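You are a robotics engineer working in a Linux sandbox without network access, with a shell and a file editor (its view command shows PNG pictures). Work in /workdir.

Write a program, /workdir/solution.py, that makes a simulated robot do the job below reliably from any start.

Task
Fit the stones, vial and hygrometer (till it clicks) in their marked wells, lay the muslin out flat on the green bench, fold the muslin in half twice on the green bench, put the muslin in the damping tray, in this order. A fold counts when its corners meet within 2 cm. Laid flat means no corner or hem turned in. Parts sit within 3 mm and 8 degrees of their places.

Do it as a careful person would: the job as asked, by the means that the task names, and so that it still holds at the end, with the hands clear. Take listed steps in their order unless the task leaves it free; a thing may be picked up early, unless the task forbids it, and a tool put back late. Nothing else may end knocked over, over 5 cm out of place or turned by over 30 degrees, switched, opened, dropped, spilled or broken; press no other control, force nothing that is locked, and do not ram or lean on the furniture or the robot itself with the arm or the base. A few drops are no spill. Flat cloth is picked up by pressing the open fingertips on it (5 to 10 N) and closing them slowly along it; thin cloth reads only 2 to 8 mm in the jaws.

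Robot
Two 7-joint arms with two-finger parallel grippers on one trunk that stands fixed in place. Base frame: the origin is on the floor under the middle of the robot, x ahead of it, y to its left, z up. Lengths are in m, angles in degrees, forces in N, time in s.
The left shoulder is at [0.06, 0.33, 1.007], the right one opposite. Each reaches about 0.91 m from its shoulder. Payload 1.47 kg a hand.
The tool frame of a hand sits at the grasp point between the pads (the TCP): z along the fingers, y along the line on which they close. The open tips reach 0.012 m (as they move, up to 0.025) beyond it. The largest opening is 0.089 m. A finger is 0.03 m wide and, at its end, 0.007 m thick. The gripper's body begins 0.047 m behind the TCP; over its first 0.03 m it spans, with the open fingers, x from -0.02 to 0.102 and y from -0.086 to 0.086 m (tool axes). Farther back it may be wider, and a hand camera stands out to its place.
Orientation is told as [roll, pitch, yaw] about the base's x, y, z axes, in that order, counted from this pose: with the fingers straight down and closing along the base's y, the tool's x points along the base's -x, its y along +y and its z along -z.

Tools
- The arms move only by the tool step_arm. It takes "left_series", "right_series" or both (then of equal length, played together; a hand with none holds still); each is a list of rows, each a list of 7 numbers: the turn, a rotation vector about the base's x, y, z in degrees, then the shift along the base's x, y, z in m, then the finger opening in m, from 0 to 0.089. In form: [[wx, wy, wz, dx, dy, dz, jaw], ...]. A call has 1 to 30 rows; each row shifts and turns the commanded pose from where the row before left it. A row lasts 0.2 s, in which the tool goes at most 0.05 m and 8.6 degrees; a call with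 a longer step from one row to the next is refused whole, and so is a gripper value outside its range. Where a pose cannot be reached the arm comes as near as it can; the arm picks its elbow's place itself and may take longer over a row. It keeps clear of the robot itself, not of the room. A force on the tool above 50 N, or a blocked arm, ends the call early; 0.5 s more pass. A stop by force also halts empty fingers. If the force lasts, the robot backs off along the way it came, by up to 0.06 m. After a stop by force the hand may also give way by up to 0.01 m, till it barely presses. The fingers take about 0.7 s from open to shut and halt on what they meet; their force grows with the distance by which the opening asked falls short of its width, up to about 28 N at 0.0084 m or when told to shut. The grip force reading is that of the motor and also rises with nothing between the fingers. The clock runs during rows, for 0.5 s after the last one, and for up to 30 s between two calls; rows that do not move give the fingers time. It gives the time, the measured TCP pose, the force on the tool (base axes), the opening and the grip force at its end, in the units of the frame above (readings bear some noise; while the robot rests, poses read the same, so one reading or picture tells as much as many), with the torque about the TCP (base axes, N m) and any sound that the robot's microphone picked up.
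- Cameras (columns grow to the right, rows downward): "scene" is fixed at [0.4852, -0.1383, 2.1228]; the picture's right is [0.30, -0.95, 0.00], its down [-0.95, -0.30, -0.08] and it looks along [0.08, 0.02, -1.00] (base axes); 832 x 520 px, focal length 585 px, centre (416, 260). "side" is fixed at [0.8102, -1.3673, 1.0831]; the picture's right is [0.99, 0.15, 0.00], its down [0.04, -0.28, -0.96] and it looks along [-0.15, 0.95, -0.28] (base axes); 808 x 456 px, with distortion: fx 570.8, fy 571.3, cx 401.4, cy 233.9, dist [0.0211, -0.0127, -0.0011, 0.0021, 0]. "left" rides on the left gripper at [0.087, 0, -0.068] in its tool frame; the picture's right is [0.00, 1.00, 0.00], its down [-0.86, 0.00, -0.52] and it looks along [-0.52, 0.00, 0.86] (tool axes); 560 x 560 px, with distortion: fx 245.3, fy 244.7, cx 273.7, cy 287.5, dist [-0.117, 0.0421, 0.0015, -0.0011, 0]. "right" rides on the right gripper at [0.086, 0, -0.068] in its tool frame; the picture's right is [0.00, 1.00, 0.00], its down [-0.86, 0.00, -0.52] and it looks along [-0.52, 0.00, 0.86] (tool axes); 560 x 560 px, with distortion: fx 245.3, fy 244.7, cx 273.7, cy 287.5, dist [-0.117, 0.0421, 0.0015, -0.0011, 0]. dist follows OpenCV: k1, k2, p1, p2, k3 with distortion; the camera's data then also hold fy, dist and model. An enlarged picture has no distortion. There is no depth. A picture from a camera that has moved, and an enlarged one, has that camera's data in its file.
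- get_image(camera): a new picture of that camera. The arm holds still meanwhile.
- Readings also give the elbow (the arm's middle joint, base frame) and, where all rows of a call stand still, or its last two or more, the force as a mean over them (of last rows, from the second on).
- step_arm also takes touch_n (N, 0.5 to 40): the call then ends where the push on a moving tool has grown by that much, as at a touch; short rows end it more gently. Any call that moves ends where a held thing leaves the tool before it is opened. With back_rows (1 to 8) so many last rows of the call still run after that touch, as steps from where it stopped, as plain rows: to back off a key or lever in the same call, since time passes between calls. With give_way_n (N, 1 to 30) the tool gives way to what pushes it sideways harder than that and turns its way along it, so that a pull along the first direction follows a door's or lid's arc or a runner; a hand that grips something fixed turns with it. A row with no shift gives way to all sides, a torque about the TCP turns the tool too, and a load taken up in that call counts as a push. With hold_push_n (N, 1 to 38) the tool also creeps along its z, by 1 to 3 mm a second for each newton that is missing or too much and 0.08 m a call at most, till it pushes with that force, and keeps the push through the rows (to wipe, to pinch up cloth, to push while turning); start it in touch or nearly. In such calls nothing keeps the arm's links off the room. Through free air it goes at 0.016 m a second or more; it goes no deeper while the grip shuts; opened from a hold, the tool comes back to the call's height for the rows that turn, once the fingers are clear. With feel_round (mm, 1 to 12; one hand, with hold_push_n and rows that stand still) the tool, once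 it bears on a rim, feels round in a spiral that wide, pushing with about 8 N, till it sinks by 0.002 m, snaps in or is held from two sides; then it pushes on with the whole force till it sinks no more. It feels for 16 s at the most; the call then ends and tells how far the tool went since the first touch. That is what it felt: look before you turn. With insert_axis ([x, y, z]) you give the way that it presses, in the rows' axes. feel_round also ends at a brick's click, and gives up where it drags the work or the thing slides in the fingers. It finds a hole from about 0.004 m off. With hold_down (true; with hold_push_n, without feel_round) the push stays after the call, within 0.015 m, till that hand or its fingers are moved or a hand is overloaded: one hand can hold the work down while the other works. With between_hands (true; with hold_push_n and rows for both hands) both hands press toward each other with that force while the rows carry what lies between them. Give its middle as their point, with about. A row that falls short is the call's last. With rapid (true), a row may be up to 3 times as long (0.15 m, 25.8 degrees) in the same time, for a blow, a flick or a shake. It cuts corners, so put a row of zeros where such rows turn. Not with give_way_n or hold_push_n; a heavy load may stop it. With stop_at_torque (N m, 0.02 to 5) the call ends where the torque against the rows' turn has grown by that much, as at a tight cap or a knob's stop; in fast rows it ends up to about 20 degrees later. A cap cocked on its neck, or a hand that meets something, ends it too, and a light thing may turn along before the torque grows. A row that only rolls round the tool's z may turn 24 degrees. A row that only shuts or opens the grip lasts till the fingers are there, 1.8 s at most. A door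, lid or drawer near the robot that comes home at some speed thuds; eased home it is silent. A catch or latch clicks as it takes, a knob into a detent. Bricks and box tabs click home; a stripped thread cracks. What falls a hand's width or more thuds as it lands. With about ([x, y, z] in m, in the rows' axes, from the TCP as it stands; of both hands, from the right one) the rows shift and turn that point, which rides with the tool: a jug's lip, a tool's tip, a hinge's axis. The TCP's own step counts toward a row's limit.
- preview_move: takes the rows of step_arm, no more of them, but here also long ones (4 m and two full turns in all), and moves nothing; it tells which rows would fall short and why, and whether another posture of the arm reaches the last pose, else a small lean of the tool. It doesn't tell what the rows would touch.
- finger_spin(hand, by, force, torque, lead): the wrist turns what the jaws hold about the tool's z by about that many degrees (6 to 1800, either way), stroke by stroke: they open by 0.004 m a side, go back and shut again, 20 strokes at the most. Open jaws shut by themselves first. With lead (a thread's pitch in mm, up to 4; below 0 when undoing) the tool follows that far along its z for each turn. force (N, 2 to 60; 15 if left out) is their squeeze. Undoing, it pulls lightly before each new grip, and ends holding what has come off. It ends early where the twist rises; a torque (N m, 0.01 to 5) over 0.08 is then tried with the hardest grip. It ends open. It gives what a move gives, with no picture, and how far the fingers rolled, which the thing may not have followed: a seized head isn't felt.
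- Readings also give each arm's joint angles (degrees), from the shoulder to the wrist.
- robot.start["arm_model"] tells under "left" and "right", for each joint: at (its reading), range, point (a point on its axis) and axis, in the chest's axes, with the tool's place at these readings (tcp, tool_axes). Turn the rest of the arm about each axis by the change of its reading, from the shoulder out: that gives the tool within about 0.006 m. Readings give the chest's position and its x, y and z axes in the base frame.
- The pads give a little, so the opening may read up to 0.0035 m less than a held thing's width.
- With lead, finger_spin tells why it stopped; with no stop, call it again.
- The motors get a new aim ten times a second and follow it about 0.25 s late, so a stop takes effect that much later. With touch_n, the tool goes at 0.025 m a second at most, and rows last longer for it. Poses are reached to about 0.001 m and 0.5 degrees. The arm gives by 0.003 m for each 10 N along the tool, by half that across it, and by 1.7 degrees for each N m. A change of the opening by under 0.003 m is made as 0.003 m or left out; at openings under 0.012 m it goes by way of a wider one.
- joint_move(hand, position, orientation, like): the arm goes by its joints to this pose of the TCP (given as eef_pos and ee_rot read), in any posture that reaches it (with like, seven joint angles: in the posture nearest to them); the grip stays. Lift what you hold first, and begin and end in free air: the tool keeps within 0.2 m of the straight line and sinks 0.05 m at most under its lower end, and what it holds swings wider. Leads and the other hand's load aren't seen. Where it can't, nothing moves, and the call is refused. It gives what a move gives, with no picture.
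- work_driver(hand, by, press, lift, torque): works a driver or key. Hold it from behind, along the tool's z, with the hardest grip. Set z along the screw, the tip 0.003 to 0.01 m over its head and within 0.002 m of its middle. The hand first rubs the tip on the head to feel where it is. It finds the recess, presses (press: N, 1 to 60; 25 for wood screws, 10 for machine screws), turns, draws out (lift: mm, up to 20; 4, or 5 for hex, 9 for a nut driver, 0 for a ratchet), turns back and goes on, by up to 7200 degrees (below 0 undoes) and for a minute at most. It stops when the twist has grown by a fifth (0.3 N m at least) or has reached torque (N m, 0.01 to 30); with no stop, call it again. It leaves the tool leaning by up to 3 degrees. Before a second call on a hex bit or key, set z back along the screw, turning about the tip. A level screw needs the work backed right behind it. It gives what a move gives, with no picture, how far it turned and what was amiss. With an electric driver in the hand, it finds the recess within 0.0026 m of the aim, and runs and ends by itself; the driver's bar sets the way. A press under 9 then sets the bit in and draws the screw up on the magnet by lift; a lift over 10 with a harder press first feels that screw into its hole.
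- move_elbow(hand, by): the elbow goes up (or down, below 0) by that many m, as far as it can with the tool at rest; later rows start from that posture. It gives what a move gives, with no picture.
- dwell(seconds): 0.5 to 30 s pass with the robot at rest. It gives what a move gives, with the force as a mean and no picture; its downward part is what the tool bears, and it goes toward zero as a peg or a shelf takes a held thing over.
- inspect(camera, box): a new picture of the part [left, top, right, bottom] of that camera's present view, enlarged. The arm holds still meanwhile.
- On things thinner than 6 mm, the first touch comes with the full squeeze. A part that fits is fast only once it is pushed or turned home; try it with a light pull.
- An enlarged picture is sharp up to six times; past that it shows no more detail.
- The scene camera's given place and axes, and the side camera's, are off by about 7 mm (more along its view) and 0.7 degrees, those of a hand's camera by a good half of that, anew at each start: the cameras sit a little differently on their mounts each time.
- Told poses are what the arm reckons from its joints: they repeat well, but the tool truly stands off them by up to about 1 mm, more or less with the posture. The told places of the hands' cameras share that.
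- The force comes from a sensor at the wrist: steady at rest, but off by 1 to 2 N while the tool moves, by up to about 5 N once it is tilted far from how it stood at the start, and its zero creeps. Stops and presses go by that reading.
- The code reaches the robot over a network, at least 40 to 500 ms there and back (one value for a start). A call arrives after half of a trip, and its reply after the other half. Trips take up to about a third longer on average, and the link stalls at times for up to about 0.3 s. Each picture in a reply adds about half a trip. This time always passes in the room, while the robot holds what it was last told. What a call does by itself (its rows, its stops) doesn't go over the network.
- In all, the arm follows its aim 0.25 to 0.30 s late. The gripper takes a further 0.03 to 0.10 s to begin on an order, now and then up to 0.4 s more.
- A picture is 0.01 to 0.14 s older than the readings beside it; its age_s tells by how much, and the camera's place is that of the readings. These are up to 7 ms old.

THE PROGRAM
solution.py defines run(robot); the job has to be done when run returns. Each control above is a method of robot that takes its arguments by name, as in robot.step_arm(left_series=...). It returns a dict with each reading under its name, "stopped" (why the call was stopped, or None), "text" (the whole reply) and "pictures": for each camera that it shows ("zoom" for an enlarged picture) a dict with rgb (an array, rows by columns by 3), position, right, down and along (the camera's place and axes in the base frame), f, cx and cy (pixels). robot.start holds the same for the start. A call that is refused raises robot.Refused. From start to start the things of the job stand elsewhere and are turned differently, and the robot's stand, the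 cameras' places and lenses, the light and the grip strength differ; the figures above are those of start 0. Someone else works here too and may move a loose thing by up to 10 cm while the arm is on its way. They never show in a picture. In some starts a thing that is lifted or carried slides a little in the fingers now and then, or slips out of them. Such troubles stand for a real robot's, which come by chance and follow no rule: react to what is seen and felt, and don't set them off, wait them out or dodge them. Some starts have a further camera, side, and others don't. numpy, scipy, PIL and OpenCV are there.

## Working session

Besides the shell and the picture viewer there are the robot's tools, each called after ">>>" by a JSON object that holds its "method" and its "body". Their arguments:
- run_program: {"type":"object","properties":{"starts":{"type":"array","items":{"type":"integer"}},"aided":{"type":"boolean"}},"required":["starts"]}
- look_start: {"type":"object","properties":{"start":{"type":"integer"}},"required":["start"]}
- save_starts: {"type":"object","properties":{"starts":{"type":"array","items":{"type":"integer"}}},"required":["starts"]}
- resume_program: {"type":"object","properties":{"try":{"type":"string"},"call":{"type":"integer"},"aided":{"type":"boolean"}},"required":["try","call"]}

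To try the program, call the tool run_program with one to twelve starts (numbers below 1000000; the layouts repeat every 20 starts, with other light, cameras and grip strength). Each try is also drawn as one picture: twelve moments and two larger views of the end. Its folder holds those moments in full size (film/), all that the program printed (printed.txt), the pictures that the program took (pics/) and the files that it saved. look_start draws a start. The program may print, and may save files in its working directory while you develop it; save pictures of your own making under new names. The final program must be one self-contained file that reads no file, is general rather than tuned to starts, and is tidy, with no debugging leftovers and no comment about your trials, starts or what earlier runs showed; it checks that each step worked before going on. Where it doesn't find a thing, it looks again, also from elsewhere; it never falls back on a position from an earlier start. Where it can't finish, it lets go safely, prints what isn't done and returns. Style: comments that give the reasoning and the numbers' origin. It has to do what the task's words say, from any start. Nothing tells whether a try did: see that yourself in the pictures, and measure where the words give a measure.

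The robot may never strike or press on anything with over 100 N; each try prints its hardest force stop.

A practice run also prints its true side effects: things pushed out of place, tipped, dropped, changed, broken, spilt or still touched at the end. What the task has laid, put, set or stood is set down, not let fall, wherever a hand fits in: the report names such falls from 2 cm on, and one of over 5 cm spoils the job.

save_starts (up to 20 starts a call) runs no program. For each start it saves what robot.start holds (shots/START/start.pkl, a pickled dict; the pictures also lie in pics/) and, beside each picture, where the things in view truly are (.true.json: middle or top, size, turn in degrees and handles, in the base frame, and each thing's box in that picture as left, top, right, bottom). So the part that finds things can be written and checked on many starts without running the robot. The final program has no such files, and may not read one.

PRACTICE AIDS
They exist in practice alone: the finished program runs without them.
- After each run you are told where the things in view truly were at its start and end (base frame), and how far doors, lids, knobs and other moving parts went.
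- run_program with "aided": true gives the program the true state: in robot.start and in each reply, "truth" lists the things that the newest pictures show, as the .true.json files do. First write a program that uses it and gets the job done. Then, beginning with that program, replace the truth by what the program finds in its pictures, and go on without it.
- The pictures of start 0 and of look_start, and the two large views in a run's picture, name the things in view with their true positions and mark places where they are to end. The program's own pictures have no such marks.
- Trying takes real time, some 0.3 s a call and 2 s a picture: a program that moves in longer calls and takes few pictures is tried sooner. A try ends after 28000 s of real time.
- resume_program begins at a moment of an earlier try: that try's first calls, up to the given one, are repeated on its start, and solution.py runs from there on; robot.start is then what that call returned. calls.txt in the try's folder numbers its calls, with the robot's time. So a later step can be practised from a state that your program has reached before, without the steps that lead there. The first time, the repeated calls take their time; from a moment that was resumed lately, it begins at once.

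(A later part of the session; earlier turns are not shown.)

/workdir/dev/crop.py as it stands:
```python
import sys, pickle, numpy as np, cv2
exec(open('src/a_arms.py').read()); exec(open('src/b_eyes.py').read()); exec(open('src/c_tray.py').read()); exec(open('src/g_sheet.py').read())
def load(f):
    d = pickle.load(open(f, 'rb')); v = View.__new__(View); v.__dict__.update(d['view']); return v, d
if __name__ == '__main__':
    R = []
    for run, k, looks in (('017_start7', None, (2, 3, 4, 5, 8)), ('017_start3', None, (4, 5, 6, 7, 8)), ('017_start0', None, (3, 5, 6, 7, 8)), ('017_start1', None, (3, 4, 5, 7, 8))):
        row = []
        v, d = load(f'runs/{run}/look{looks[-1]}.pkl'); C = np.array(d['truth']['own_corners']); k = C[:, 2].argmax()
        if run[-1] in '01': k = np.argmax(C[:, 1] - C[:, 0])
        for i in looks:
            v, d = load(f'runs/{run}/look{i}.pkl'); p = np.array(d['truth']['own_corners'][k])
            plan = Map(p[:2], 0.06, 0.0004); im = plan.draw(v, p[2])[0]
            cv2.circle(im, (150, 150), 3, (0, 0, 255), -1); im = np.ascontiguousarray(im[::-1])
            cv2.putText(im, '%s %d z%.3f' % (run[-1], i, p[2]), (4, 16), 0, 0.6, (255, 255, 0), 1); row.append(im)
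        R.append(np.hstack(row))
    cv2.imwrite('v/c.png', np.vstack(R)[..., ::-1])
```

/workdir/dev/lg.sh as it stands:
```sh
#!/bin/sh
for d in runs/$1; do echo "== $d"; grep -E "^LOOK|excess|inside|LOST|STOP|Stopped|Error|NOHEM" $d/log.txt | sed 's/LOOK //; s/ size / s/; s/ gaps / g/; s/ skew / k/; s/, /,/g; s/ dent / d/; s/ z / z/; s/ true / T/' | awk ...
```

```bash
cd /workdir; dev/lg.sh '039_start32[4569]' 230; dev/lg.sh '039_start33[3]' 230; ls runs/039_start324 | head -30; cat dev/pk.py
```

```text
== runs/039_start324
1  t216 a0.16 0.15 | 2 one t245 a0.26 0.25 | 3 one t275 a0.31 0.3 | 4 rough< t309 a0.30 0.29 | 5 rough> t346 a0.47 0.46 | 6 rough< t383 a0.79 0.76 s[366,216,308,330] g[16,22,19,0] k[8,3,90,90] d42 z4 T[137,299,320,327,367,382]
7 quart> t422 a0.95 0.92 s[299,344,337,359] g[13,11,1,8] k[90,11,3,1] d16 z9 T[312,322,331,351,457,473]
8 flip< t455 a0.77 0.74 s[275,278,336,319] g[14,5,8,3] k[29,5,1,7] d6 z3 T[197,207,298,334,362,387]
9 wfl wfr t482 a0.77 0.74 s[273,275,334,321] g[15,8,5,3] k[35,2,3,4] d6 z3 T[191,207,299,335,363,384]
10 hem> t520 a0.97 0.94 s[315,338,333,366] g[6,4,3,10] k[4,4,0,0] d12 z3 T[321,328,335,352,460,484]
11 wnl t537 a0.97 0.95 s[318,337,332,365] g[6,4,2,9] k[4,4,0,2] d12 z3 T[321,326,333,354,459,484]
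12 hem< t575 a0.85 0.84 s[325,290,306,337] g[1,3,13,4] k[2,57,1,5] d24 z1 T[267,294,319,336,420,441]
   NOHEM True False
13 flip> t608 a0.74 0.72 s[256,274,342,312] g[5,14,4,6] k[7,14,19,1] d7 z5 T[187,190,285,334,349,373]
14 wnl wnr t636 a0.74 0.71 s[260,269,339,317] g[1,15,5,3] k[3,15,14,0] d6 z6 T[187,188,293,335,360,371]
15 hem< t672 a0.99 0.96 s[338,330,347,344] g[1,7,4,0] k[2,4,5,3] d7 z2 T[332,337,338,344,473,483]
16 Pnl Pnr Pfr Pfl t738 a0.99 0.95 s[339,329,347,342] g[0,1,2,3] k[0,3,8,4] d4 z3 T[328,335,344,345,475,482]
17 fold1 t781 a0.52 0.49 s[180,177,337,337] g[0,4,1,1] k[3,1,3,0] d2 z6 T[2,6,335,336,338,339]
   excess [[4.0,6.0],[1.0,6.0]] slack 0.03
18 fold2 t830 a0.30 0.29 s[178,194,186,195] g[11,5,24,11] k[22,5,76,8] d8 z5 T[9,26,31,34,38,65]
   excess [[13.0,9.0],[28.0,19.0]] slack 0.03
19 tray t876 a0.21 0.23 s[201,133,201,151] g[34,6,32,3] k[90,1,90,90] d20 z10 T[18,18,27,35,48,62]
   inside 0.01
   excess [[36.0,25.0],[-32.0,-25.0]] slack 0.03
20  t878 a0.21 0.23 | 21 one t911 a0.41 0.39 | 22 rough< t945 a0.57 0.55 | 23 rough> t980 a0.60 0.58 s[381,156,197,359] g[65,0,1,7] k[90,31,90,90] d48 z1 T[41,244,260,270,296,343]
24 hem< t1021 a0.92 0.89 s[305,338,363,305] g[5,2,15,10] k[11,3,11,4] d12 z15 T[264,305,317,355,434,442]
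25 flip> t1054 a0.75 0.72 s[254,255,357,338] g[5,2,2,14] k[1,8,1,27] d5 z6 T[169,176,319,345,364,384]
26 wnl wnr t1084 a0.75 0.73 s[250,255,352,345] g[0,5,0,4] k[9,9,12,6] d4 z5 T[175,175,325,350,372,388]
27 hem< t1122 a1.02 0.98 s[336,338,355,353] g[0,6,4,12] k[2,5,4,38] d2 z1 T[320,331,342,351,462,488]
28 wnl t1140 a1.02 0.98 s[336,338,355,353] g[0,6,4,12] k[2,3,4,39] d3 z1 T[321,332,342,351,463,488]
29 hem> t1179 a0.90 0.88 s[318,318,334,328] g[2,6,0,1] k[1,12,21,2] d5 z9 T[300,313,320,334,430,465]
   NOHEM True False
30 hem< t1217 a0.90 0.87 s[319,321,322,332] g[1,3,0,0] k[3,9,10,9] d6 z5 T[301,307,317,318,425,454]
Stopped: the muslin would not lie flat. Not done: lay the muslin out flat; fold it twice; put it in the tray.
== runs/039_start325
1  t299 a0.20 0.19 | 2 one t328 a0.38 0.37 | 3 rough> t365 a0.48 0.45 | 4 rough> t405 a0.45 0.43 | 5 rough> t444 a0.38 0.35 | 6 rough< t485 a0.59 0.57 | 7 quart> t526 a0.91 0.89 s[313,320,335,341] g[28,11,0,11] k[90,7,2,7] d21 z2 
8  t553 a0.92 0.9 s[318,327,335,342] g[28,9,8,7] k[90,9,7,9] d16 z1 T[283,295,301,329,401,451]
   NOHEM True False
9 flip< t587 a0.74 0.71 s[261,273,330,320] g[21,4,3,15] k[44,3,3,22] d3 z10 T[197,199,239,327,342,344]
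10 wfl wfr t615 a0.73 0.71 s[257,272,328,324] g[20,0,0,18] k[90,3,2,22] d2 z10 T[197,198,240,328,342,345]
11 hem> t652 a0.95 0.92 s[325,317,337,354] g[8,1,0,15] k[4,8,9,5] d13 z21 T[313,328,333,340,460,469]
12 wnl t668 a0.94 0.93 s[324,317,337,351] g[8,1,0,3] k[6,8,8,11] d13 z11 T[325,328,332,349,460,483]
   NOHEM True False
13 flip< t702 a0.72 0.7 s[248,273,329,326] g[5,28,5,23] k[1,90,3,90] d11 z3 T[121,188,290,298,309,369]
14 wfl wfr t729 a0.72 0.7 s[246,272,332,327] g[0,24,6,24] k[2,90,4,90] d13 z4 T[116,187,291,301,312,367]
15 hem> t767 a0.97 0.95 s[328,337,334,351] g[4,14,1,2] k[1,8,7,4] d9 z14 T[312,326,347,350,462,482]
16 wfr t783 a0.99 0.97 s[334,326,347,353] g[3,6,2,3] k[3,8,3,5] d3 z5 T[326,328,349,353,477,482]
17 Pnr Pfr Pfl Pnl t852 a1.00 0.98 s[334,331,350,351] g[0,0,1,0] k[5,2,0,0] d3 z9 T[330,334,353,356,484,488]
18 fold1 t892 a0.51 0.51 s[173,181,335,340] g[0,3,3,3] k[3,3,2,6] d2 z7 T[4,11,327,331,336,340]
   excess [[-3.0,4.0],[4.0,9.0]] slack 0.03
19 fold2 t946 a0.26 0.26 s[169,175,175,183] g[10,3,5,3] k[25,1,13,3] d1 z12 T[2,14,14,14,16,17]
   excess [[3.0,-1.0],[10.0,7.0]] slack 0.03
20 tray t989 a0.24 0.25 s[160,171,179,163] g[9,3,5,2] k[31,7,0,0] d2 z18 T[2,10,11,12,13,15]
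   inside 0.007
   excess [[-5.0,2.0],[6.0,-13.0]] slack 0.03
== runs/039_start326
1  t236 a0.18 0.18 | 2 one t262 a0.22 0.22 | 3 rough< t300 a0.39 0.38 | 4 rough< t333 a0.46 0.46 | 5 rough< t366 a0.44 0.44 | 6 rough< t402 a0.43 0.44 | 7 rough< t433 a0.47 0.46 | 8 one t461 a0.32 0.32 | 9 rough> t496 a0.43 0.42 |
11 flip> t562 a0.71 0.68 s[245,239,354,339] g[4,15,10,8] k[3,27,31,7] d6 z12 T[144,158,304,338,350,380]
12 wnl wnr t590 a0.69 0.66 s[241,235,345,342] g[0,17,10,4] k[4,21,32,8] d8 z11 T[146,157,299,332,348,380]
13 hem< t626 a1.00 0.98 s[333,334,356,349] g[13,1,12,1] k[38,5,24,6] d3 z1 T[319,321,330,339,437,488]
14 wnr t642 a1.00 0.97 s[331,336,352,350] g[11,3,12,2] k[35,3,23,5] d2 z1 T[319,322,331,336,438,487]
15 wfl t658 a1.00 0.97 s[334,334,352,351] g[12,2,9,2] k[36,6,19,7] d2 z2 T[320,321,335,336,441,487]
16 wfl t673 a1.01 0.98 s[334,334,352,352] g[12,1,10,2] k[36,7,23,6] d2 z2 T[321,321,336,336,441,487]
17 flip> t703 a0.75 0.72 s[251,259,353,338] g[3,2,5,13] k[5,13,4,33] d4 z10 T[166,186,288,337,337,378]
18 wnl wnr t732 a0.75 0.73 s[248,259,348,343] g[0,5,6,5] k[13,16,1,4] d4 z16 T[173,183,293,340,346,379]
19 hem< t768 a0.98 0.95 s[316,343,351,343] g[0,5,6,12] k[6,28,6,36] d6 z13 T[305,324,337,337,433,487]
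20 wnl t785 a0.99 0.96 s[323,342,345,351] g[0,6,5,7] k[8,28,8,17] d4 z15 T[312,325,338,338,442,486]
21 wfr t799 a0.99 0.96 s[325,340,346,351] g[0,1,3,7] k[8,1,5,15] d2 z14 T[320,326,338,346,454,486]
22 Pnr Pfr Pfl Pnl t864 a1.00 0.98 s[329,337,348,352] g[2,2,1,6] k[1,2,10,6] d2 z14 T[326,329,339,350,463,488]
23 fold1 t907 a0.52 0.5 s[167,170,355,360] g[0,4,1,0] k[6,1,9,6] d2 z16 T[19,27,327,337,347,357]
   excess [[2.0,2.0],[5.0,7.0]] slack 0.03
24 fold2 t965 a0.34 0.34 s[140,216,233,235] g[11,0,8,60] k[90,4,29,90] d32 z14 T[20,92,136,145,209,221]
   excess [[-26.0,57.0],[51.0,58.0]] slack 0.03
25  t966 a0.34 0.34 | 26 one t992 a0.54 0.52 | 27 rough< t1028 a0.50 0.5 | 28 rough> t1062 a0.82 0.8 s[305,302,349,301] g[32,4,12,22] k[90,22,14,90] d24 z12 T[244,295,299,321,408,409]
   NOHEM False True
   NOHEM False False
   NOHEM False False
29 hem< t1099 a0.96 0.93 s[323,335,341,352] g[23,7,9,13] k[64,6,8,6] d9 z17 T[301,308,325,328,415,476]
Stopped: the muslin would not lie flat. Not done: lay the muslin out flat; fold it twice; put it in the tray.
== runs/039_start329
1  t223 a0.20 0.2 | 2 one t254 a0.36 0.35 | 3 rough> t289 a0.59 0.56 | 4 hem> t327 a0.62 0.6 s[221,210,341,347] g[15,15,3,17] k[1,3,18,41] d10 z1 T[54,119,315,336,340,343]
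5 hem< t365 a0.86 0.83 s[308,289,377,312] g[6,15,30,21] k[1,0,90,16] d13 z10 T[207,268,275,305,367,379]
6 flip> t399 a0.65 0.63 s[235,205,340,358] g[10,3,1,9] k[1,4,12,1] d5 z11 T[128,171,274,307,353,374]
7 wnr wnl t428 a0.65 0.62 s[230,207,347,350] g[1,4,5,3] k[8,0,12,7] d5 z11 T[131,172,278,312,354,376]
8 hem< t467 a1.01 0.97 s[340,335,358,349] g[1,12,18,4] k[4,5,37,4] d8 z20 T[313,313,317,355,447,471]
9 wfl t483 a1.01 0.98 s[340,333,358,348] g[1,12,5,4] k[1,2,10,4] d9 z20 T[317,323,327,355,464,471]
10 wfr t498 a1.01 0.97 s[337,334,360,346] g[2,1,6,4] k[2,7,17,3] d4 z20 T[323,328,334,355,463,485]
11 Pnl Pnr Pfr Pfl t565 a1.02 1.0 s[337,332,358,351] g[0,0,2,2] k[2,10,2,1] d2 z19 T[327,332,342,354,470,488]
12 fold1 t608 a0.52 0.5 s[170,168,357,363] g[0,3,5,0] k[3,4,7,6] d2 z20 T[13,26,341,344,357,361]
   excess [[5.0,4.0],[2.0,10.0]] slack 0.03
13 fold2 t657 a0.27 0.26 s[170,172,182,183] g[1,3,2,1] k[2,0,1,6] d1 z14 T[2,13,14,53,53,54]
   excess [[4.0,5.0],[7.0,6.0]] slack 0.03
14 tray t698 a0.25 0.26 s[161,172,166,184] g[4,5,2,6] k[4,13,0,2] d1 z23 T[2,9,11,15,16,17]
   inside -0.0
   excess [[-5.0,-10.0],[6.0,8.0]] slack 0.03
== runs/039_start333
1  t253 a0.16 0.16 | 2  t260 a0.16 0.16 | 3 one t292 a0.40 0.38 | 4 rough< t333 a0.39 0.38 | 5 rough> t373 a0.46 0.46 | 6 rough< t419 a0.85 0.82 s[353,256,295,391] g[19,11,29,0] k[4,1,3,90] d44 z6 T[189,304,333,356,364,451]
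7 flip> t457 a0.84 0.81 s[275,341,410,279] g[54,0,1,11] k[90,90,7,2] d52 z8 T[181,308,328,329,350,467]
8 wnl wnr t489 a0.84 0.82 s[279,338,424,266] g[60,0,0,13] k[90,90,5,7] d50 z4 T[182,308,328,332,351,468]
9 hem< t530 a0.98 0.96 s[310,341,349,355] g[0,2,8,2] k[3,3,7,6] d3 z3 T[313,333,346,353,475,477]
10 wfl t548 a0.98 0.96 s[311,337,348,356] g[0,2,8,3] k[3,3,6,6] d3 z3 T[313,330,345,353,474,475]
11 hem> t592 a1.00 0.98 s[329,333,351,357] g[3,6,1,2] k[5,6,1,5] d4 z3 T[330,336,348,353,483,485]
12 Pnl Pnr Pfr Pfl t666 a1.00 0.98 s[326,335,355,351] g[2,3,2,0] k[0,4,3,3] d5 z3 T[335,337,345,354,485,485]
13 fold1 t712 a0.51 0.51 s[167,169,357,355] g[2,1,4,0] k[2,2,3,7] d2 z2 T[1,3,351,352,354,355]
   excess [[1.0,4.0],[3.0,2.0]] slack 0.03
   STOP 730.5 stopped in row 1 (right hand): the held thing left the tool; the commanded pose is now the measured one
14 fold2 t740 a0.49 0.48 s[166,168,325,356] g[0,7,10,0] k[2,2,4,1] d7 z2 T[1,8,346,347,353,354]
15  t743 a0.48 0.48 | 16 one t775 a0.41 0.4 | 17 rough< t816 a0.40 0.39 | 18 rough< t856 a0.42 0.4 | 19 rough< t896 a0.39 0.37 | 20 one t930 a0.24 0.23 | 21 rough< t970 a0.36 0.35 | 22 rough< t1009 a0.57 0.55 | 23 rough> t1048 a0.
29 hem< t1294 a0.77 0.75 s[263,352,369,267] g[1,38,42,9] k[90,90,90,7] d46 z9 T[203,283,289,325,328,442]
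Stopped: the muslin would not lie flat. Not done: lay the muslin out flat; fold it twice; put it in the tray.
bench.png
calls.txt
film
film.png
joints.txt
log.txt
look1.pkl
look10.pkl
look11.pkl
look12.pkl
look13.pkl
look14.pkl
look15.pkl
look16.pkl
look17.pkl
look18.pkl
look19.pkl
look2.pkl
look20.pkl
look21.pkl
look22.pkl
look23.pkl
look24.pkl
look25.pkl
look26.pkl
look27.pkl
look28.pkl
look29.pkl
look3.pkl
look30.pkl
exec(open('dev/crop.py').read().split("if __name__")[0])
# pk.py run/start:look,look ... : packets, enlarged, with true corners numbered
T=[]
for a in sys.argv[1:]:
    run,looks=a.split(':')
    for i in looks.split(','):
        v,d=load(f'runs/{run.replace("/","_start")}/look{i}.pkl'); s=Sheet(d['outline'])
        half=0.125 if s.open<0.35 else 0.2
        plan=Map(s.centre,half,half/240); z=CLOTH_Z+0.008*('tray' in d['tag']); im=plan.draw(v,z)[0]
        im=np.clip((im.astype(float)-60)*1.5,0,255).astype(np.uint8)
        C=np.array(d['truth'].get('own_corners',[[0,0,0]]))
        for k,q in enumerate(C): cv2.circle(im,tuple(map(int,plan.cells(v.cast(q,z)))),3,[(0,0,255),(255,0,0),(255,0,255),(0,0,0)][k],-1)
        im=np.ascontiguousarray(im[::-1]); cv2.putText(im,'%s:%s %s'%(run[4:],i,d['tag']),(4,16),0,0.55,(255,255,0),1); T.append(cv2.resize(im,(480,480)))
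        print(a,i,((C-[*C[:,:2].mean(0),0.73])*1e3).round().astype(int).tolist())
T+=[T[0]*0]*(-len(T)%4)
cv2.imwrite('v/m.png',np.vstack([np.hstack(T[i:i+4]) for i in range(0,len(T),4)])[...,::-1])
```

```bash
cd /workdir; python dev/pk.py 039/324:17,18 039/326:23,24 039/333:13,14 039/329:12,13; grep -A12 "LOOK 17" runs/039_start324/log.txt | cut -c1-200;  grep -A12 "LOOK 23" runs/039_start326/log.txt | cut -c1-200; grep -A12 "LOOK 13" runs/039_start333/log.txt | cut -c1-200
```

```text
039/324:17,18 17 [[0, -170, 1], [-2, 168, 1], [0, 169, 1], [0, -167, 6]]
039/324:17,18 18 [[29, -17, 1], [-5, 1, 1], [-26, 17, 1], [2, -2, 5]]
039/326:23,24 23 [[6, -176, 1], [0, -166, 16], [4, 181, 12], [-10, 161, 1]]
039/326:23,24 24 [[67, -109, 1], [-37, 86, 14], [-23, 80, 1], [-7, -55, 1]]
039/333:13,14 13 [[2, -176, 1], [1, -177, 1], [-2, 178, 1], [-2, 175, 2]]
039/333:13,14 14 [[3, -174, 1], [2, -176, 1], [-1, 178, 1], [-4, 172, 2]]
039/329:12,13 12 [[0, -177, 13], [4, -173, 1], [1, 184, 1], [-6, 167, 20]]
039/329:12,13 13 [[9, 8, 14], [13, 7, 1], [11, 8, 1], [-33, -22, 1]]
LOOK 17 fold1 t781 a0.52 0.49 size [180, 177, 337, 337] gaps [0, 4, 1, 1] skew [3, 1, 3, 0] dent 2 z 6 true [2, 6, 335, 336, 338, 339]
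   excess [[4.0, 6.0], [1.0, 6.0]] slack 0.03
   shift right [0. 0.] 0.99
   widths [0.0021] [[0.407, 0.031]] [179]
   widths [0.0032] [[0.501, 0.03]] [179]
LOOK 18 fold2 t830 a0.30 0.29 size [178, 194, 186, 195] gaps [11, 5, 24, 11] skew [22, 5, 76, 8] dent 8 z 5 true [9, 26, 31, 34, 38, 65]
   excess [[13.0, 9.0], [28.0, 19.0]] slack 0.03
   fit 202 0.95 0.19
   shift right [-5.  8.] 0.98
   widths [0.0028] [[0.393, -0.032]] [139]
   fit 201 0.98 0.22
LOOK 19 tray t876 a0.21 0.23 size [201, 133, 201, 151] gaps [34, 6, 32, 3] skew [90, 1, 90, 90] dent 20 z 10 true [18, 18, 27, 35, 48, 62]
   inside 0.01
LOOK 23 fold1 t907 a0.52 0.5 size [167, 170, 355, 360] gaps [0, 4, 1, 0] skew [6, 1, 9, 6] dent 2 z 16 true [19, 27, 327, 337, 347, 357]
   excess [[2.0, 2.0], [5.0, 7.0]] slack 0.03
   shift right [-1.  0.] 0.82
   widths [0.0016] [[0.42, 0.14]] [180]
   widths [0.002] [[0.504, 0.14]] [180]
LOOK 24 fold2 t965 a0.34 0.34 size [140, 216, 233, 235] gaps [11, 0, 8, 60] skew [90, 4, 29, 90] dent 32 z 14 true [20, 92, 136, 145, 209, 221]
   excess [[-26.0, 57.0], [51.0, 58.0]] slack 0.03
LOOK 25  t966 a0.34 0.34 size [138, 216, 233, 231] gaps [11, 0, 8, 60] skew [90, 5, 25, 90] dent 32 z 14 true [20, 92, 136, 145, 209, 221]
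   shift left [-2.  1.] 0.98
   widths [0.002] [[0.523, 0.212]] [148]
LOOK 26 one t992 a0.54 0.52 size [330, 145, 279, 220] gaps [0, 11, 24, 2] skew [90, 14, 16, 90] dent 63 z 9 true [149, 252, 253, 268, 309, 380]
   trusts [0.08 0.82]
   shift left [-5. -1.] 0.96
LOOK 13 fold1 t712 a0.51 0.51 size [167, 169, 357, 355] gaps [2, 1, 4, 0] skew [2, 2, 3, 7] dent 2 z 2 true [1, 3, 351, 352, 354, 355]
   excess [[1.0, 4.0], [3.0, 2.0]] slack 0.03
   shift right [1. 0.] 0.86
   STOP 730.5 stopped in row 1 (right hand): the held thing left the tool; the commanded pose is now the measured one
   widths [0.0] [[0.407, 0.179]] [181]
LOOK 14 fold2 t740 a0.49 0.48 size [166, 168, 325, 356] gaps [0, 7, 10, 0] skew [2, 2, 4, 1] dent 7 z 2 true [1, 8, 346, 347, 353, 354]
LOOK 15  t743 a0.48 0.48 size [166, 168, 325, 356] gaps [1, 7, 10, 0] skew [2, 0, 2, 1] dent 7 z 2 true [1, 8, 346, 347, 353, 354]
   shift left [ 3. -1.] 1.0
   widths [0.0039] [[0.524, 0.321]] [186]
LOOK 16 one t775 a0.41 0.4 size [200, 172, 328, 322] gaps [42, 1, 40, 9] skew [90, 12, 90, 90] dent 21 z 2 true [4, 22, 264, 264, 267, 268]
   trusts [0.58 0.9 ]
   shift left [ 1. -2.] 0.96
   shift right [-1.  1.] 0.98
```

View /workdir/v/m.png

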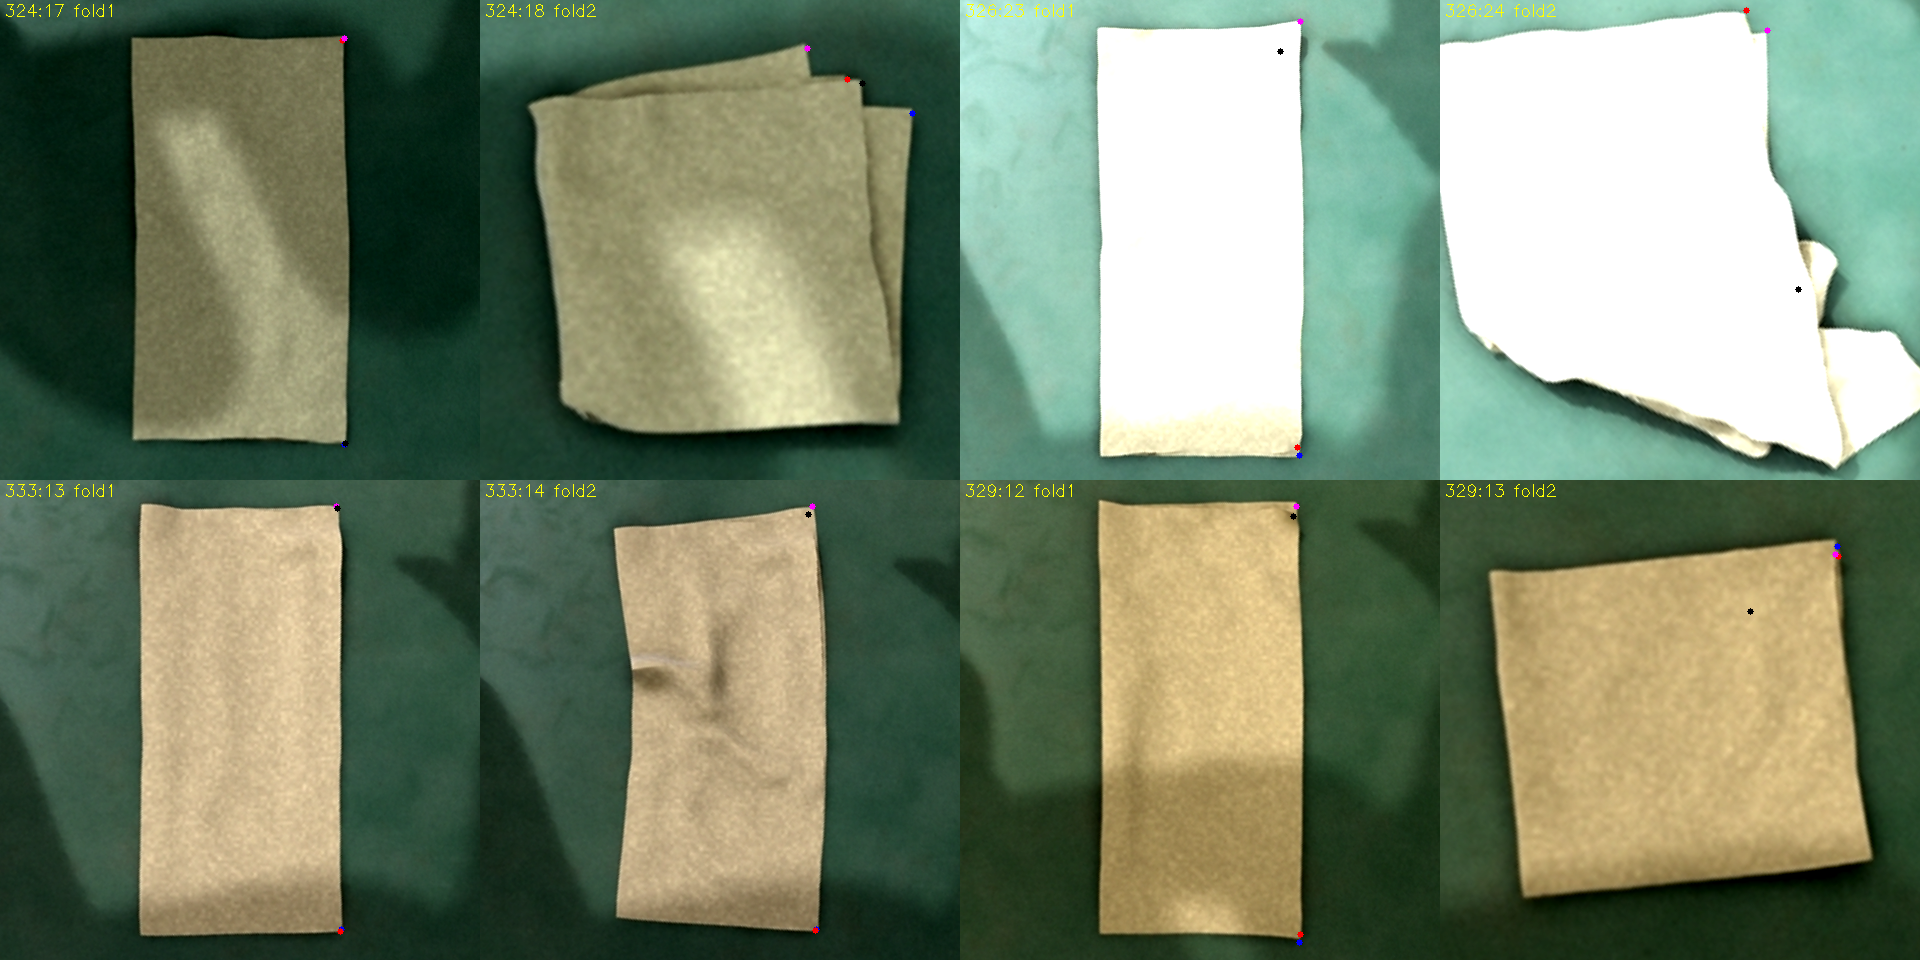

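```bash
cd /workdir; for d in runs/03[6-9]_start*; do awk -v d=$d '/LOOK.* fold1/{f=1; s=""; a=$0; sub(/.*true /,"",a); sz=$0; sub(/.*size /,"",sz); sub(/ gaps.*/,"",sz); next} f&&/widths|shift|STOP/{x=$0; sub(/\[\[.*/,"",x); gsub(/  +/," ",x); s=s x} f&&/LOOK/{b=$0; sub(/.*true /,"",b); print d, sz, s, "->", $3, b; f=0}' $d/log.txt; done | cut -c6-260; ls runs | tail -70 | head -40 | tr '\n' ' '
```

```text
036_start312 [166, 168, 361, 353]  shift right [1. 0.] 0.99 widths [0.0044]  widths [0.004]  -> fold2 [8, 8, 10, 14, 17, 21]
036_start313 [177, 182, 337, 338]  shift right [-1. 0.] 0.88 widths [0.0039]  widths [0.0035]  -> fold2 [3, 11, 12, 13, 14, 22]
036_start314 [179, 181, 341, 334]  shift right [-1. 0.] 0.94 widths [0.0041]  widths [0.0036]  -> fold2 [4, 5, 6, 12, 14, 17]
036_start315 [167, 165, 354, 353]  shift right [-4. -1.] 0.95 widths [0.0024]  widths [0.0039]  -> fold2 [4, 9, 11, 13, 17, 21]
036_start315 [168, 167, 360, 353]  shift right [-2. 0.] 0.97 widths [0.0024]  widths [0.0039]  -> fold2 [4, 5, 7, 44, 48, 50]
036_start316 [176, 180, 340, 335]  shift right [-2. 0.] 0.89 widths [0.0039]  widths [0.0032]  -> fold2 [5, 9, 11, 14, 17, 21]
036_start318 [171, 169, 360, 355]  shift right [0. 0.] 0.96 widths [0.0025]  widths [0.0035]  -> fold2 [6, 8, 11, 31, 39, 41]
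036_start319 [177, 178, 339, 336]  shift right [-1. 0.] 0.9 widths [0.0041]  widths [0.0032]  -> fold2 [5, 8, 9, 14, 15, 17]
036_start319 [168, 167, 355, 360]  shift right [-2. 0.] 0.89 widths [0.0023]  widths [0.0035]  -> fold2 [14, 18, 24, 36, 46, 54]
036_start320 [173, 169, 359, 358]  shift right [-1. 0.] 0.89 widths [0.0023]  widths [0.0039]  -> fold2 [4, 4, 5, 12, 13, 15]
036_start322 [168, 172, 356, 361]  shift right [1. 0.] 0.98 widths [0.0048]  widths [0.0032]  -> fold2 [4, 15, 17, 19, 27, 29]
039_start324 [180, 177, 337, 337]  shift right [0. 0.] 0.99 widths [0.0021]  widths [0.0032]  -> fold2 [9, 26, 31, 34, 38, 65]
039_start325 [173, 181, 335, 340]  shift right [-1. 0.] 0.99 widths [0.002]  widths [0.0036]  -> fold2 [2, 14, 14, 14, 16, 17]
039_start326 [167, 170, 355, 360]  shift right [-1. 0.] 0.82 widths [0.0016]  widths [0.002]  -> fold2 [20, 92, 136, 145, 209, 221]
039_start327 [178, 179, 333, 341]  shift right [0. 0.] 0.85 widths [0.004]  widths [0.0027]  -> fold2 [4, 9, 9, 11, 19, 19]
039_start329 [170, 168, 357, 363]  shift right [-1. 0.] 0.85 widths [0.0036]  widths [0.0033]  -> fold2 [2, 13, 14, 53, 53, 54]
039_start330 [167, 171, 358, 354]  shift right [-2. 0.] 0.95 widths [0.0024]  widths [0.0031]  -> fold2 [4, 8, 11, 29, 30, 33]
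039_start333 [167, 169, 357, 355]  shift right [1. 0.] 0.86 STOP 730.5 stopped in row 1 (right hand): the held thing left the tool; the commanded pose is now the measured one widths [0.0]  -> fold2 [1, 8, 346, 347, 353, 354]
039_start334 [167, 169, 356, 357]  shift right [2. 0.] 0.99 widths [0.0024]  widths [0.0027]  -> fold2 [10, 17, 20, 23, 24, 27]
039_start335 [170, 169, 357, 355]  shift right [-2. 0.] 0.96 widths [0.0024]  widths [0.0031]  -> fold2 [5, 5, 7, 9, 10, 12]
020_start107 020_start108 020_start109 020_start113 020_start116 021_start202 021_start203 021_start206 021_start210 021_start211 021_start212 021_start214 021_start215 021_start216 021_start217 021_start218 021_start219 022_start300 022_start301 022_start302 022_start303 022_start304 022_start305 022_start306 022_start307 022_start308 022_start309 022_start310 022_start311 023_start306 024_start300 025_start306 026_start300 027_start306 028_start300 029_start300 030_start300 031_start300 032_start300 033_start300 
```

```bash
cd /workdir; cat src/b_eyes.py; cat dev/y6.py; cat dev/curl.py
```

```text
# ---------------------------------------------------------------- cameras

CAMERA_IN_TOOL = np.array([0.087, 0, -0.068])
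CAMERA_AXES = np.array([[0, 1, 0], [-0.855, 0, -0.519], [-0.519, 0, 0.855]])     # right, down, along


class View:
    """A hand camera's picture with its place. `mount` corrects the told place: a shift and a
    rotation vector, both in the tool's axes. `white` is the bench's tint in this camera."""

    def __init__(self, picture, tool, mount, white):
        self.picture, self.tool, self.white, self.rgb = picture, tool, white, picture['rgb']
        tool_axes = tool.axes
        self.at = np.array(picture['position'], float) + tool_axes @ mount[:3]
        told = np.array([picture['right'], picture['down'], picture['along']], float)
        self.axes = told @ Rotation.from_rotvec(tool_axes @ mount[3:6]).as_matrix().T
        self.focal = np.array([picture['f'], picture.get('fy') or picture['f']])
        self.centre = np.array([picture['cx'], picture['cy']]) - 0.5    # array indices are pixel middles
        self.dist = np.zeros(5) if picture.get('dist') is None else np.array(picture['dist'], float)

    def mounted(self, mount):
        return View(self.picture, self.tool, mount, self.white)

    def pixel(self, points):
        c = (np.asarray(points, float) - self.at) @ self.axes.T
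        x, y = np.moveaxis(np.clip(c[..., :2] / np.maximum(c[..., 2:], 1e-4), -3, 3), -1, 0)
        k1, k2, p1, p2, k3 = self.dist
        r = x * x + y * y
        g = 1 + r * (k1 + r * (k2 + r * k3))
        return self.centre + self.focal * np.stack([x * g + 2 * p1 * x * y + p2 * (r + 2 * x * x),
                                                    y * g + p1 * (r + 2 * y * y) + 2 * p2 * x * y], -1)

    def holds(self, pixels, margin=1):
        size = np.array(self.rgb.shape[1::-1])
        return np.all((pixels >= margin) & (pixels <= size - 1 - margin), -1)

    def hit(self, pixels, z):
        """Where the pixels' rays meet the level plane at height z."""
        seen = ((np.asarray(pixels, float) - self.centre) / self.focal).reshape(-1, 1, 2)
        ideal = cv2.undistortPointsIter(seen, np.eye(3), self.dist, None, None, (cv2.TERM_CRITERIA_COUNT, 20, 0))
        rays = at_height(ideal.reshape(np.shape(pixels)), 1.0) @ self.axes
        return self.at[:2] + rays[..., :2] * (z - self.at[2]) / rays[..., 2:]

    def cast(self, points, z):
        """Where points in space appear on the level plane at height z."""
        rays = np.asarray(points, float) - self.at
        return self.at[:2] + rays[..., :2] * (z - self.at[2]) / rays[..., 2:]


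class Map:
    """A square of the bench as seen from straight above: columns along x, rows along y."""

    def __init__(self, centre, half, cell):
        self.origin, self.cell = np.asarray(centre, float)[:2] - half, cell
        self.size = int(round(2 * half / cell))
        steps = np.arange(self.size)
        self.places = self.xy(np.stack(np.meshgrid(steps, steps), -1))

    def xy(self, cells):
        return self.origin + np.asarray(cells, float) * self.cell

    def cells(self, xy):
        return (np.asarray(xy, float) - self.origin) / self.cell

    def draw(self, view, z):
        """The view laid on the plane at height z, and where it has anything to show."""
        pixels = view.pixel(at_height(self.places, z)).astype(np.float32)
        return cv2.remap(view.rgb, pixels[..., 0], pixels[..., 1], cv2.INTER_LINEAR), view.holds(pixels)

    def tints(self, view, z, blur=1.0, shade=1.0):
        """How much warmer and yellower than the bench each place looks, and where that can be
        told: inside the picture, and at most `shade` darker than the bench (the fingers are black)."""
        image, shown = self.draw(view, z)
        warm, yellow, light = tints(image, blur)
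        return warm - view.white[0], yellow - view.white[1], shown & (light > view.white[2] - shade)

    def region(self, polygon):
        mask = np.zeros((self.size, self.size), np.uint8)
        return cv2.fillPoly(mask, [np.round(self.cells(polygon) * 16).astype(np.int32)], 1, shift=4) > 0

    def outlines(self, mask):
        """Outer outlines of the mask's blobs, the largest first."""
        found = cv2.findContours(mask.astype(np.uint8), cv2.RETR_EXTERNAL, cv2.CHAIN_APPROX_NONE)[0]
        return [self.xy(c[:, 0]) for c in sorted(found, key=cv2.contourArea, reverse=True)]


def sample(image, pixels):
    return ndimage.map_coordinates(image, [pixels[..., 1], pixels[..., 0]], order=1, mode='nearest')


def tints(rgb, blur):
    """Logarithms of red over green, of green over blue, and of the brightest of the three. The
    two ratios stay the same in light and shadow; a colour cast only adds a constant to them."""
    red, green, blue = np.moveaxis(np.log(cv2.GaussianBlur(rgb.astype(np.float32), (0, 0), blur) + 4), -1, 0)
    return red - green, green - blue, np.maximum(np.maximum(red, green), blue)


def area(outline):
    return abs(np.sum(cross(outline, np.roll(outline, -1, 0)))) / 2


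def hull(points):
    return cv2.convexHull(np.asarray(points, np.float32))[:, 0].astype(float)


def depth_in(polygon, xy):
    """Distance from the polygon's outline: above zero inside it."""
    return cv2.pointPolygonTest(np.asarray(polygon, np.float32), (float(xy[0]), float(xy[1])), True)


class Eyes:
    """The two hand cameras. Only they are used: no arm hides their view, and their mounts can be measured."""

    def __init__(self, arms):
        self.arms, self.mount, self.white, self.lens = arms, {hand: np.zeros(6) for hand in HANDS}, {}, {}

    def look(self, hand, box=None):
        robot = self.arms.robot
        reply = robot.get_image(camera=hand) if box is None else robot.inspect(camera=hand, box=list(box))
        self.truth = reply.get('truth')  #DEV
        picture = reply['pictures'][hand if box is None else 'zoom']
        if hand not in self.white:
            # Under any colour cast the bench is the one large thing with green above red and blue.
            warm, yellow, light = tints(picture['rgb'], 1.5)
            green = (warm < -0.07) & (yellow > 0.02) & (light > np.log(50))
            if green.mean() < 0.03:
                raise Failed('the green bench is not in view')
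            self.white[hand] = [np.median(values[green]) for values in (warm, yellow, light)]
            self.lens[hand] = picture
        return View(picture, self.arms.pose(hand), self.mount[hand], self.white[hand])

    def zoom(self, hand, point, half):
        """An enlarged picture of what lies within `half` of the point."""
        tool = self.arms.pose(hand)
        told = dict(self.lens[hand], position=tool.p + tool.axes @ CAMERA_IN_TOOL)
        told.update(zip(('right', 'down', 'along'), CAMERA_AXES @ tool.axes.T))
        view = View(told, tool, self.mount[hand], None)
        size = len(view.rgb)
        reach = np.clip(view.focal[0] * half / ((point - view.at) @ view.axes[2]), size / 12, size / 2)
        middle = np.clip(view.pixel(point), reach, size - reach)
        return self.look(hand, [int(v) for v in (*middle - reach, *middle + reach)])

    def pose_to_see(self, hand, camera, target, yaw=None):
        """Pose with the camera at a place, looking 12 degrees off the fingers' direction at the
        target, which then lies in the middle of what the gripper leaves free of the picture."""
        camera = np.asarray(camera, float)
        yaw = azimuth(hand, camera) + 180 if yaw is None else yaw
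        sight, wanted = np.array([-np.sin(np.radians(12)), 0, np.cos(np.radians(12))]), unit(target - camera)
        lean = optimize.least_squares(lambda v: Pose(camera, yaw, v).axes @ sight - wanted, [0.1, 0.1]).x
        pose = Pose(camera, yaw, lean, OPEN)
        return leaned(hand, pose.but(p=camera - pose.axes @ CAMERA_IN_TOOL))

    def mount_by_fingers(self, hand, views):
        """Shifts the camera till the fully open fingers' known outline lies on their dark image."""
        view = views[0].mounted(np.zeros(6))
        axes = view.tool.axes
        grey = ndimage.gaussian_filter(np.mean([v.rgb[..., 1] for v in views], 0), 1.0)
        points, normals = [], []
        for side in (-1, 1):
            y = side * self.arms.width(hand) / 2
            edge = view.tool.p + np.array([[0.015, y + side * 0.006, 0.012], [0.015, y, 0.012],
                                           [-0.015, y, 0.012], [-0.015, y, -0.008]]) @ axes.T
            for a, b, count in zip(edge, edge[1:], (6, 10, 10)):
                points += [a + t * (b - a) for t in np.linspace(0.2, 0.8, count)]
                normals += [side * left_of(unit(view.pixel(b) - view.pixel(a)))] * count
        points, normals = np.array(points), np.array(normals)

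        def cost(shift):
            pixels = view.pixel(points - (shift @ axes.T)[..., None, :])
            near_out, near_in, far_out, far_in = (sample(grey, pixels + k * normals) for k in (1, -1, 3, -3))
            return -np.mean(np.clip((near_out - near_in) / (far_out + far_in + 10), -0.3, 0.3), -1)

        steps = np.linspace(-0.012, 0.012, 25)
        grid = np.stack(np.meshgrid(steps, steps, steps), -1).reshape(-1, 3)
        start = grid[np.argmin(cost(grid))]
        simplex = np.vstack([start, start + 0.0005 * np.eye(3)])
        best = optimize.minimize(cost, start, method='Nelder-Mead', options=dict(initial_simplex=simplex, xatol=2e-5))
        self.mount[hand] = np.r_[best.x, 0, 0, 0]
        print('fingers', hand, (best.x * 1e3).round(1), round(-best.fun, 2))  #DEV

ROUNDS = 5
def run(robot):
    import traceback
    try:
        place, handler = resumed(robot)
        arms = place.arms; folder = Folder(handler); sheet = handler.look()
        carry, pinch = handler.carry, handler.pinch
        def hooked(stations, **o):
            r = carry(stations, **o); corners(place, 'carried'); snap(place, 'right', 'carried'); snap(place, 'left', 'carried'); return r
        def pinched(*a, **o):
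            r = pinch(*a, **o); corners(place, 'pinched'); snap(place, 'right', 'pinched'); snap(place, 'left', 'pinched'); return r
        handler.carry, handler.pinch = hooked, pinched
        note('fold2')
        packet = folder.fold(sheet, folder.take_strip)
    except Exception:
        print(traceback.format_exc())
import glob
exec(open('dev/crop.py').read().split("if __name__")[0])
for run in sorted(sum((glob.glob('runs/'+a) for a in sys.argv[1:]),[])):
    n=1; print(run)
    while True:
        try: v,d=load(f'{run}/look{n}.pkl')
        except FileNotFoundError: break
        n+=1
        if 'own_corners' not in d['truth']: continue
        s=Sheet(d['outline']); C=np.array(d['truth']['own_corners'])
        if s.open<0.62: continue
        face='+' if np.sum(cross(C[:,:2],np.roll(C[:,:2],-1,0)))>0 else '-'
        out=[]
        for q in C:
            k=np.argmin(length(s.frame-q[:2])); w=s.frame[k]-s.centre
            out.append('%s%s in%3.0f z%2.0f g%2.0f'%('nf'[int(w[0]>0)],'rl'[int(w[1]>0)],1e3*(s.frame[k]-q[:2])@unit(w),(q[2]-0.73)*1e3,s.gaps[k]*1e3))
        print('%2d %-7s a%.2f %s  '%(n-1,d['tag'][:7],s.open,face),' | '.join(out))
```

```bash
cd /workdir; A=""; for r in 036/312 036/313 036/314 036/315 036/316 036/319 036/320 036/322 039/325 039/327 039/335 039/334; do n=$(grep "LOOK.* fold2" runs/${r/\//_start}/log.txt | head -1 | awk '{print $2}'); A="$A $r:$n"; done; python dev/pk.py $A
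```

```text
036/312:9 9 [[6, 1, 1], [-10, 6, 3], [-4, 1, 1], [7, -7, 1]]
036/313:13 13 [[-6, 5, 10], [-2, -1, 1], [10, -7, 2], [-1, 2, 1]]
036/314:10 10 [[-10, 2, 1], [3, -3, 4], [2, 2, 4], [6, -2, 2]]
036/315:6 6 [[-10, 7, 1], [5, 0, 1], [8, -3, 1], [-3, -4, 1]]
036/316:16 16 [[10, 1, 1], [6, -2, 1], [-4, 2, 1], [-10, -2, 6]]
036/319:13 13 [[4, 1, 3], [5, -4, 5], [1, 0, 11], [-10, 2, 1]]
036/320:8 8 [[1, 2, 4], [5, 1, 3], [3, -2, 2], [-10, 0, 1]]
036/322:9 9 [[7, 2, 1], [-11, 6, 4], [-10, 4, 1], [12, -12, 1]]
039/325:19 19 [[-10, 4, 1], [-3, -1, 12], [5, -1, 1], [6, -3, 1]]
039/327:8 8 [[-12, 3, 1], [-2, 0, 4], [7, 1, 2], [6, -3, 1]]
039/335:11 11 [[0, 6, 2], [2, 2, 1], [2, -3, 1], [-5, -5, 1]]
039/334:11 11 [[7, 3, 5], [-3, -5, 24], [-9, 8, 1], [5, -6, 1]]
```

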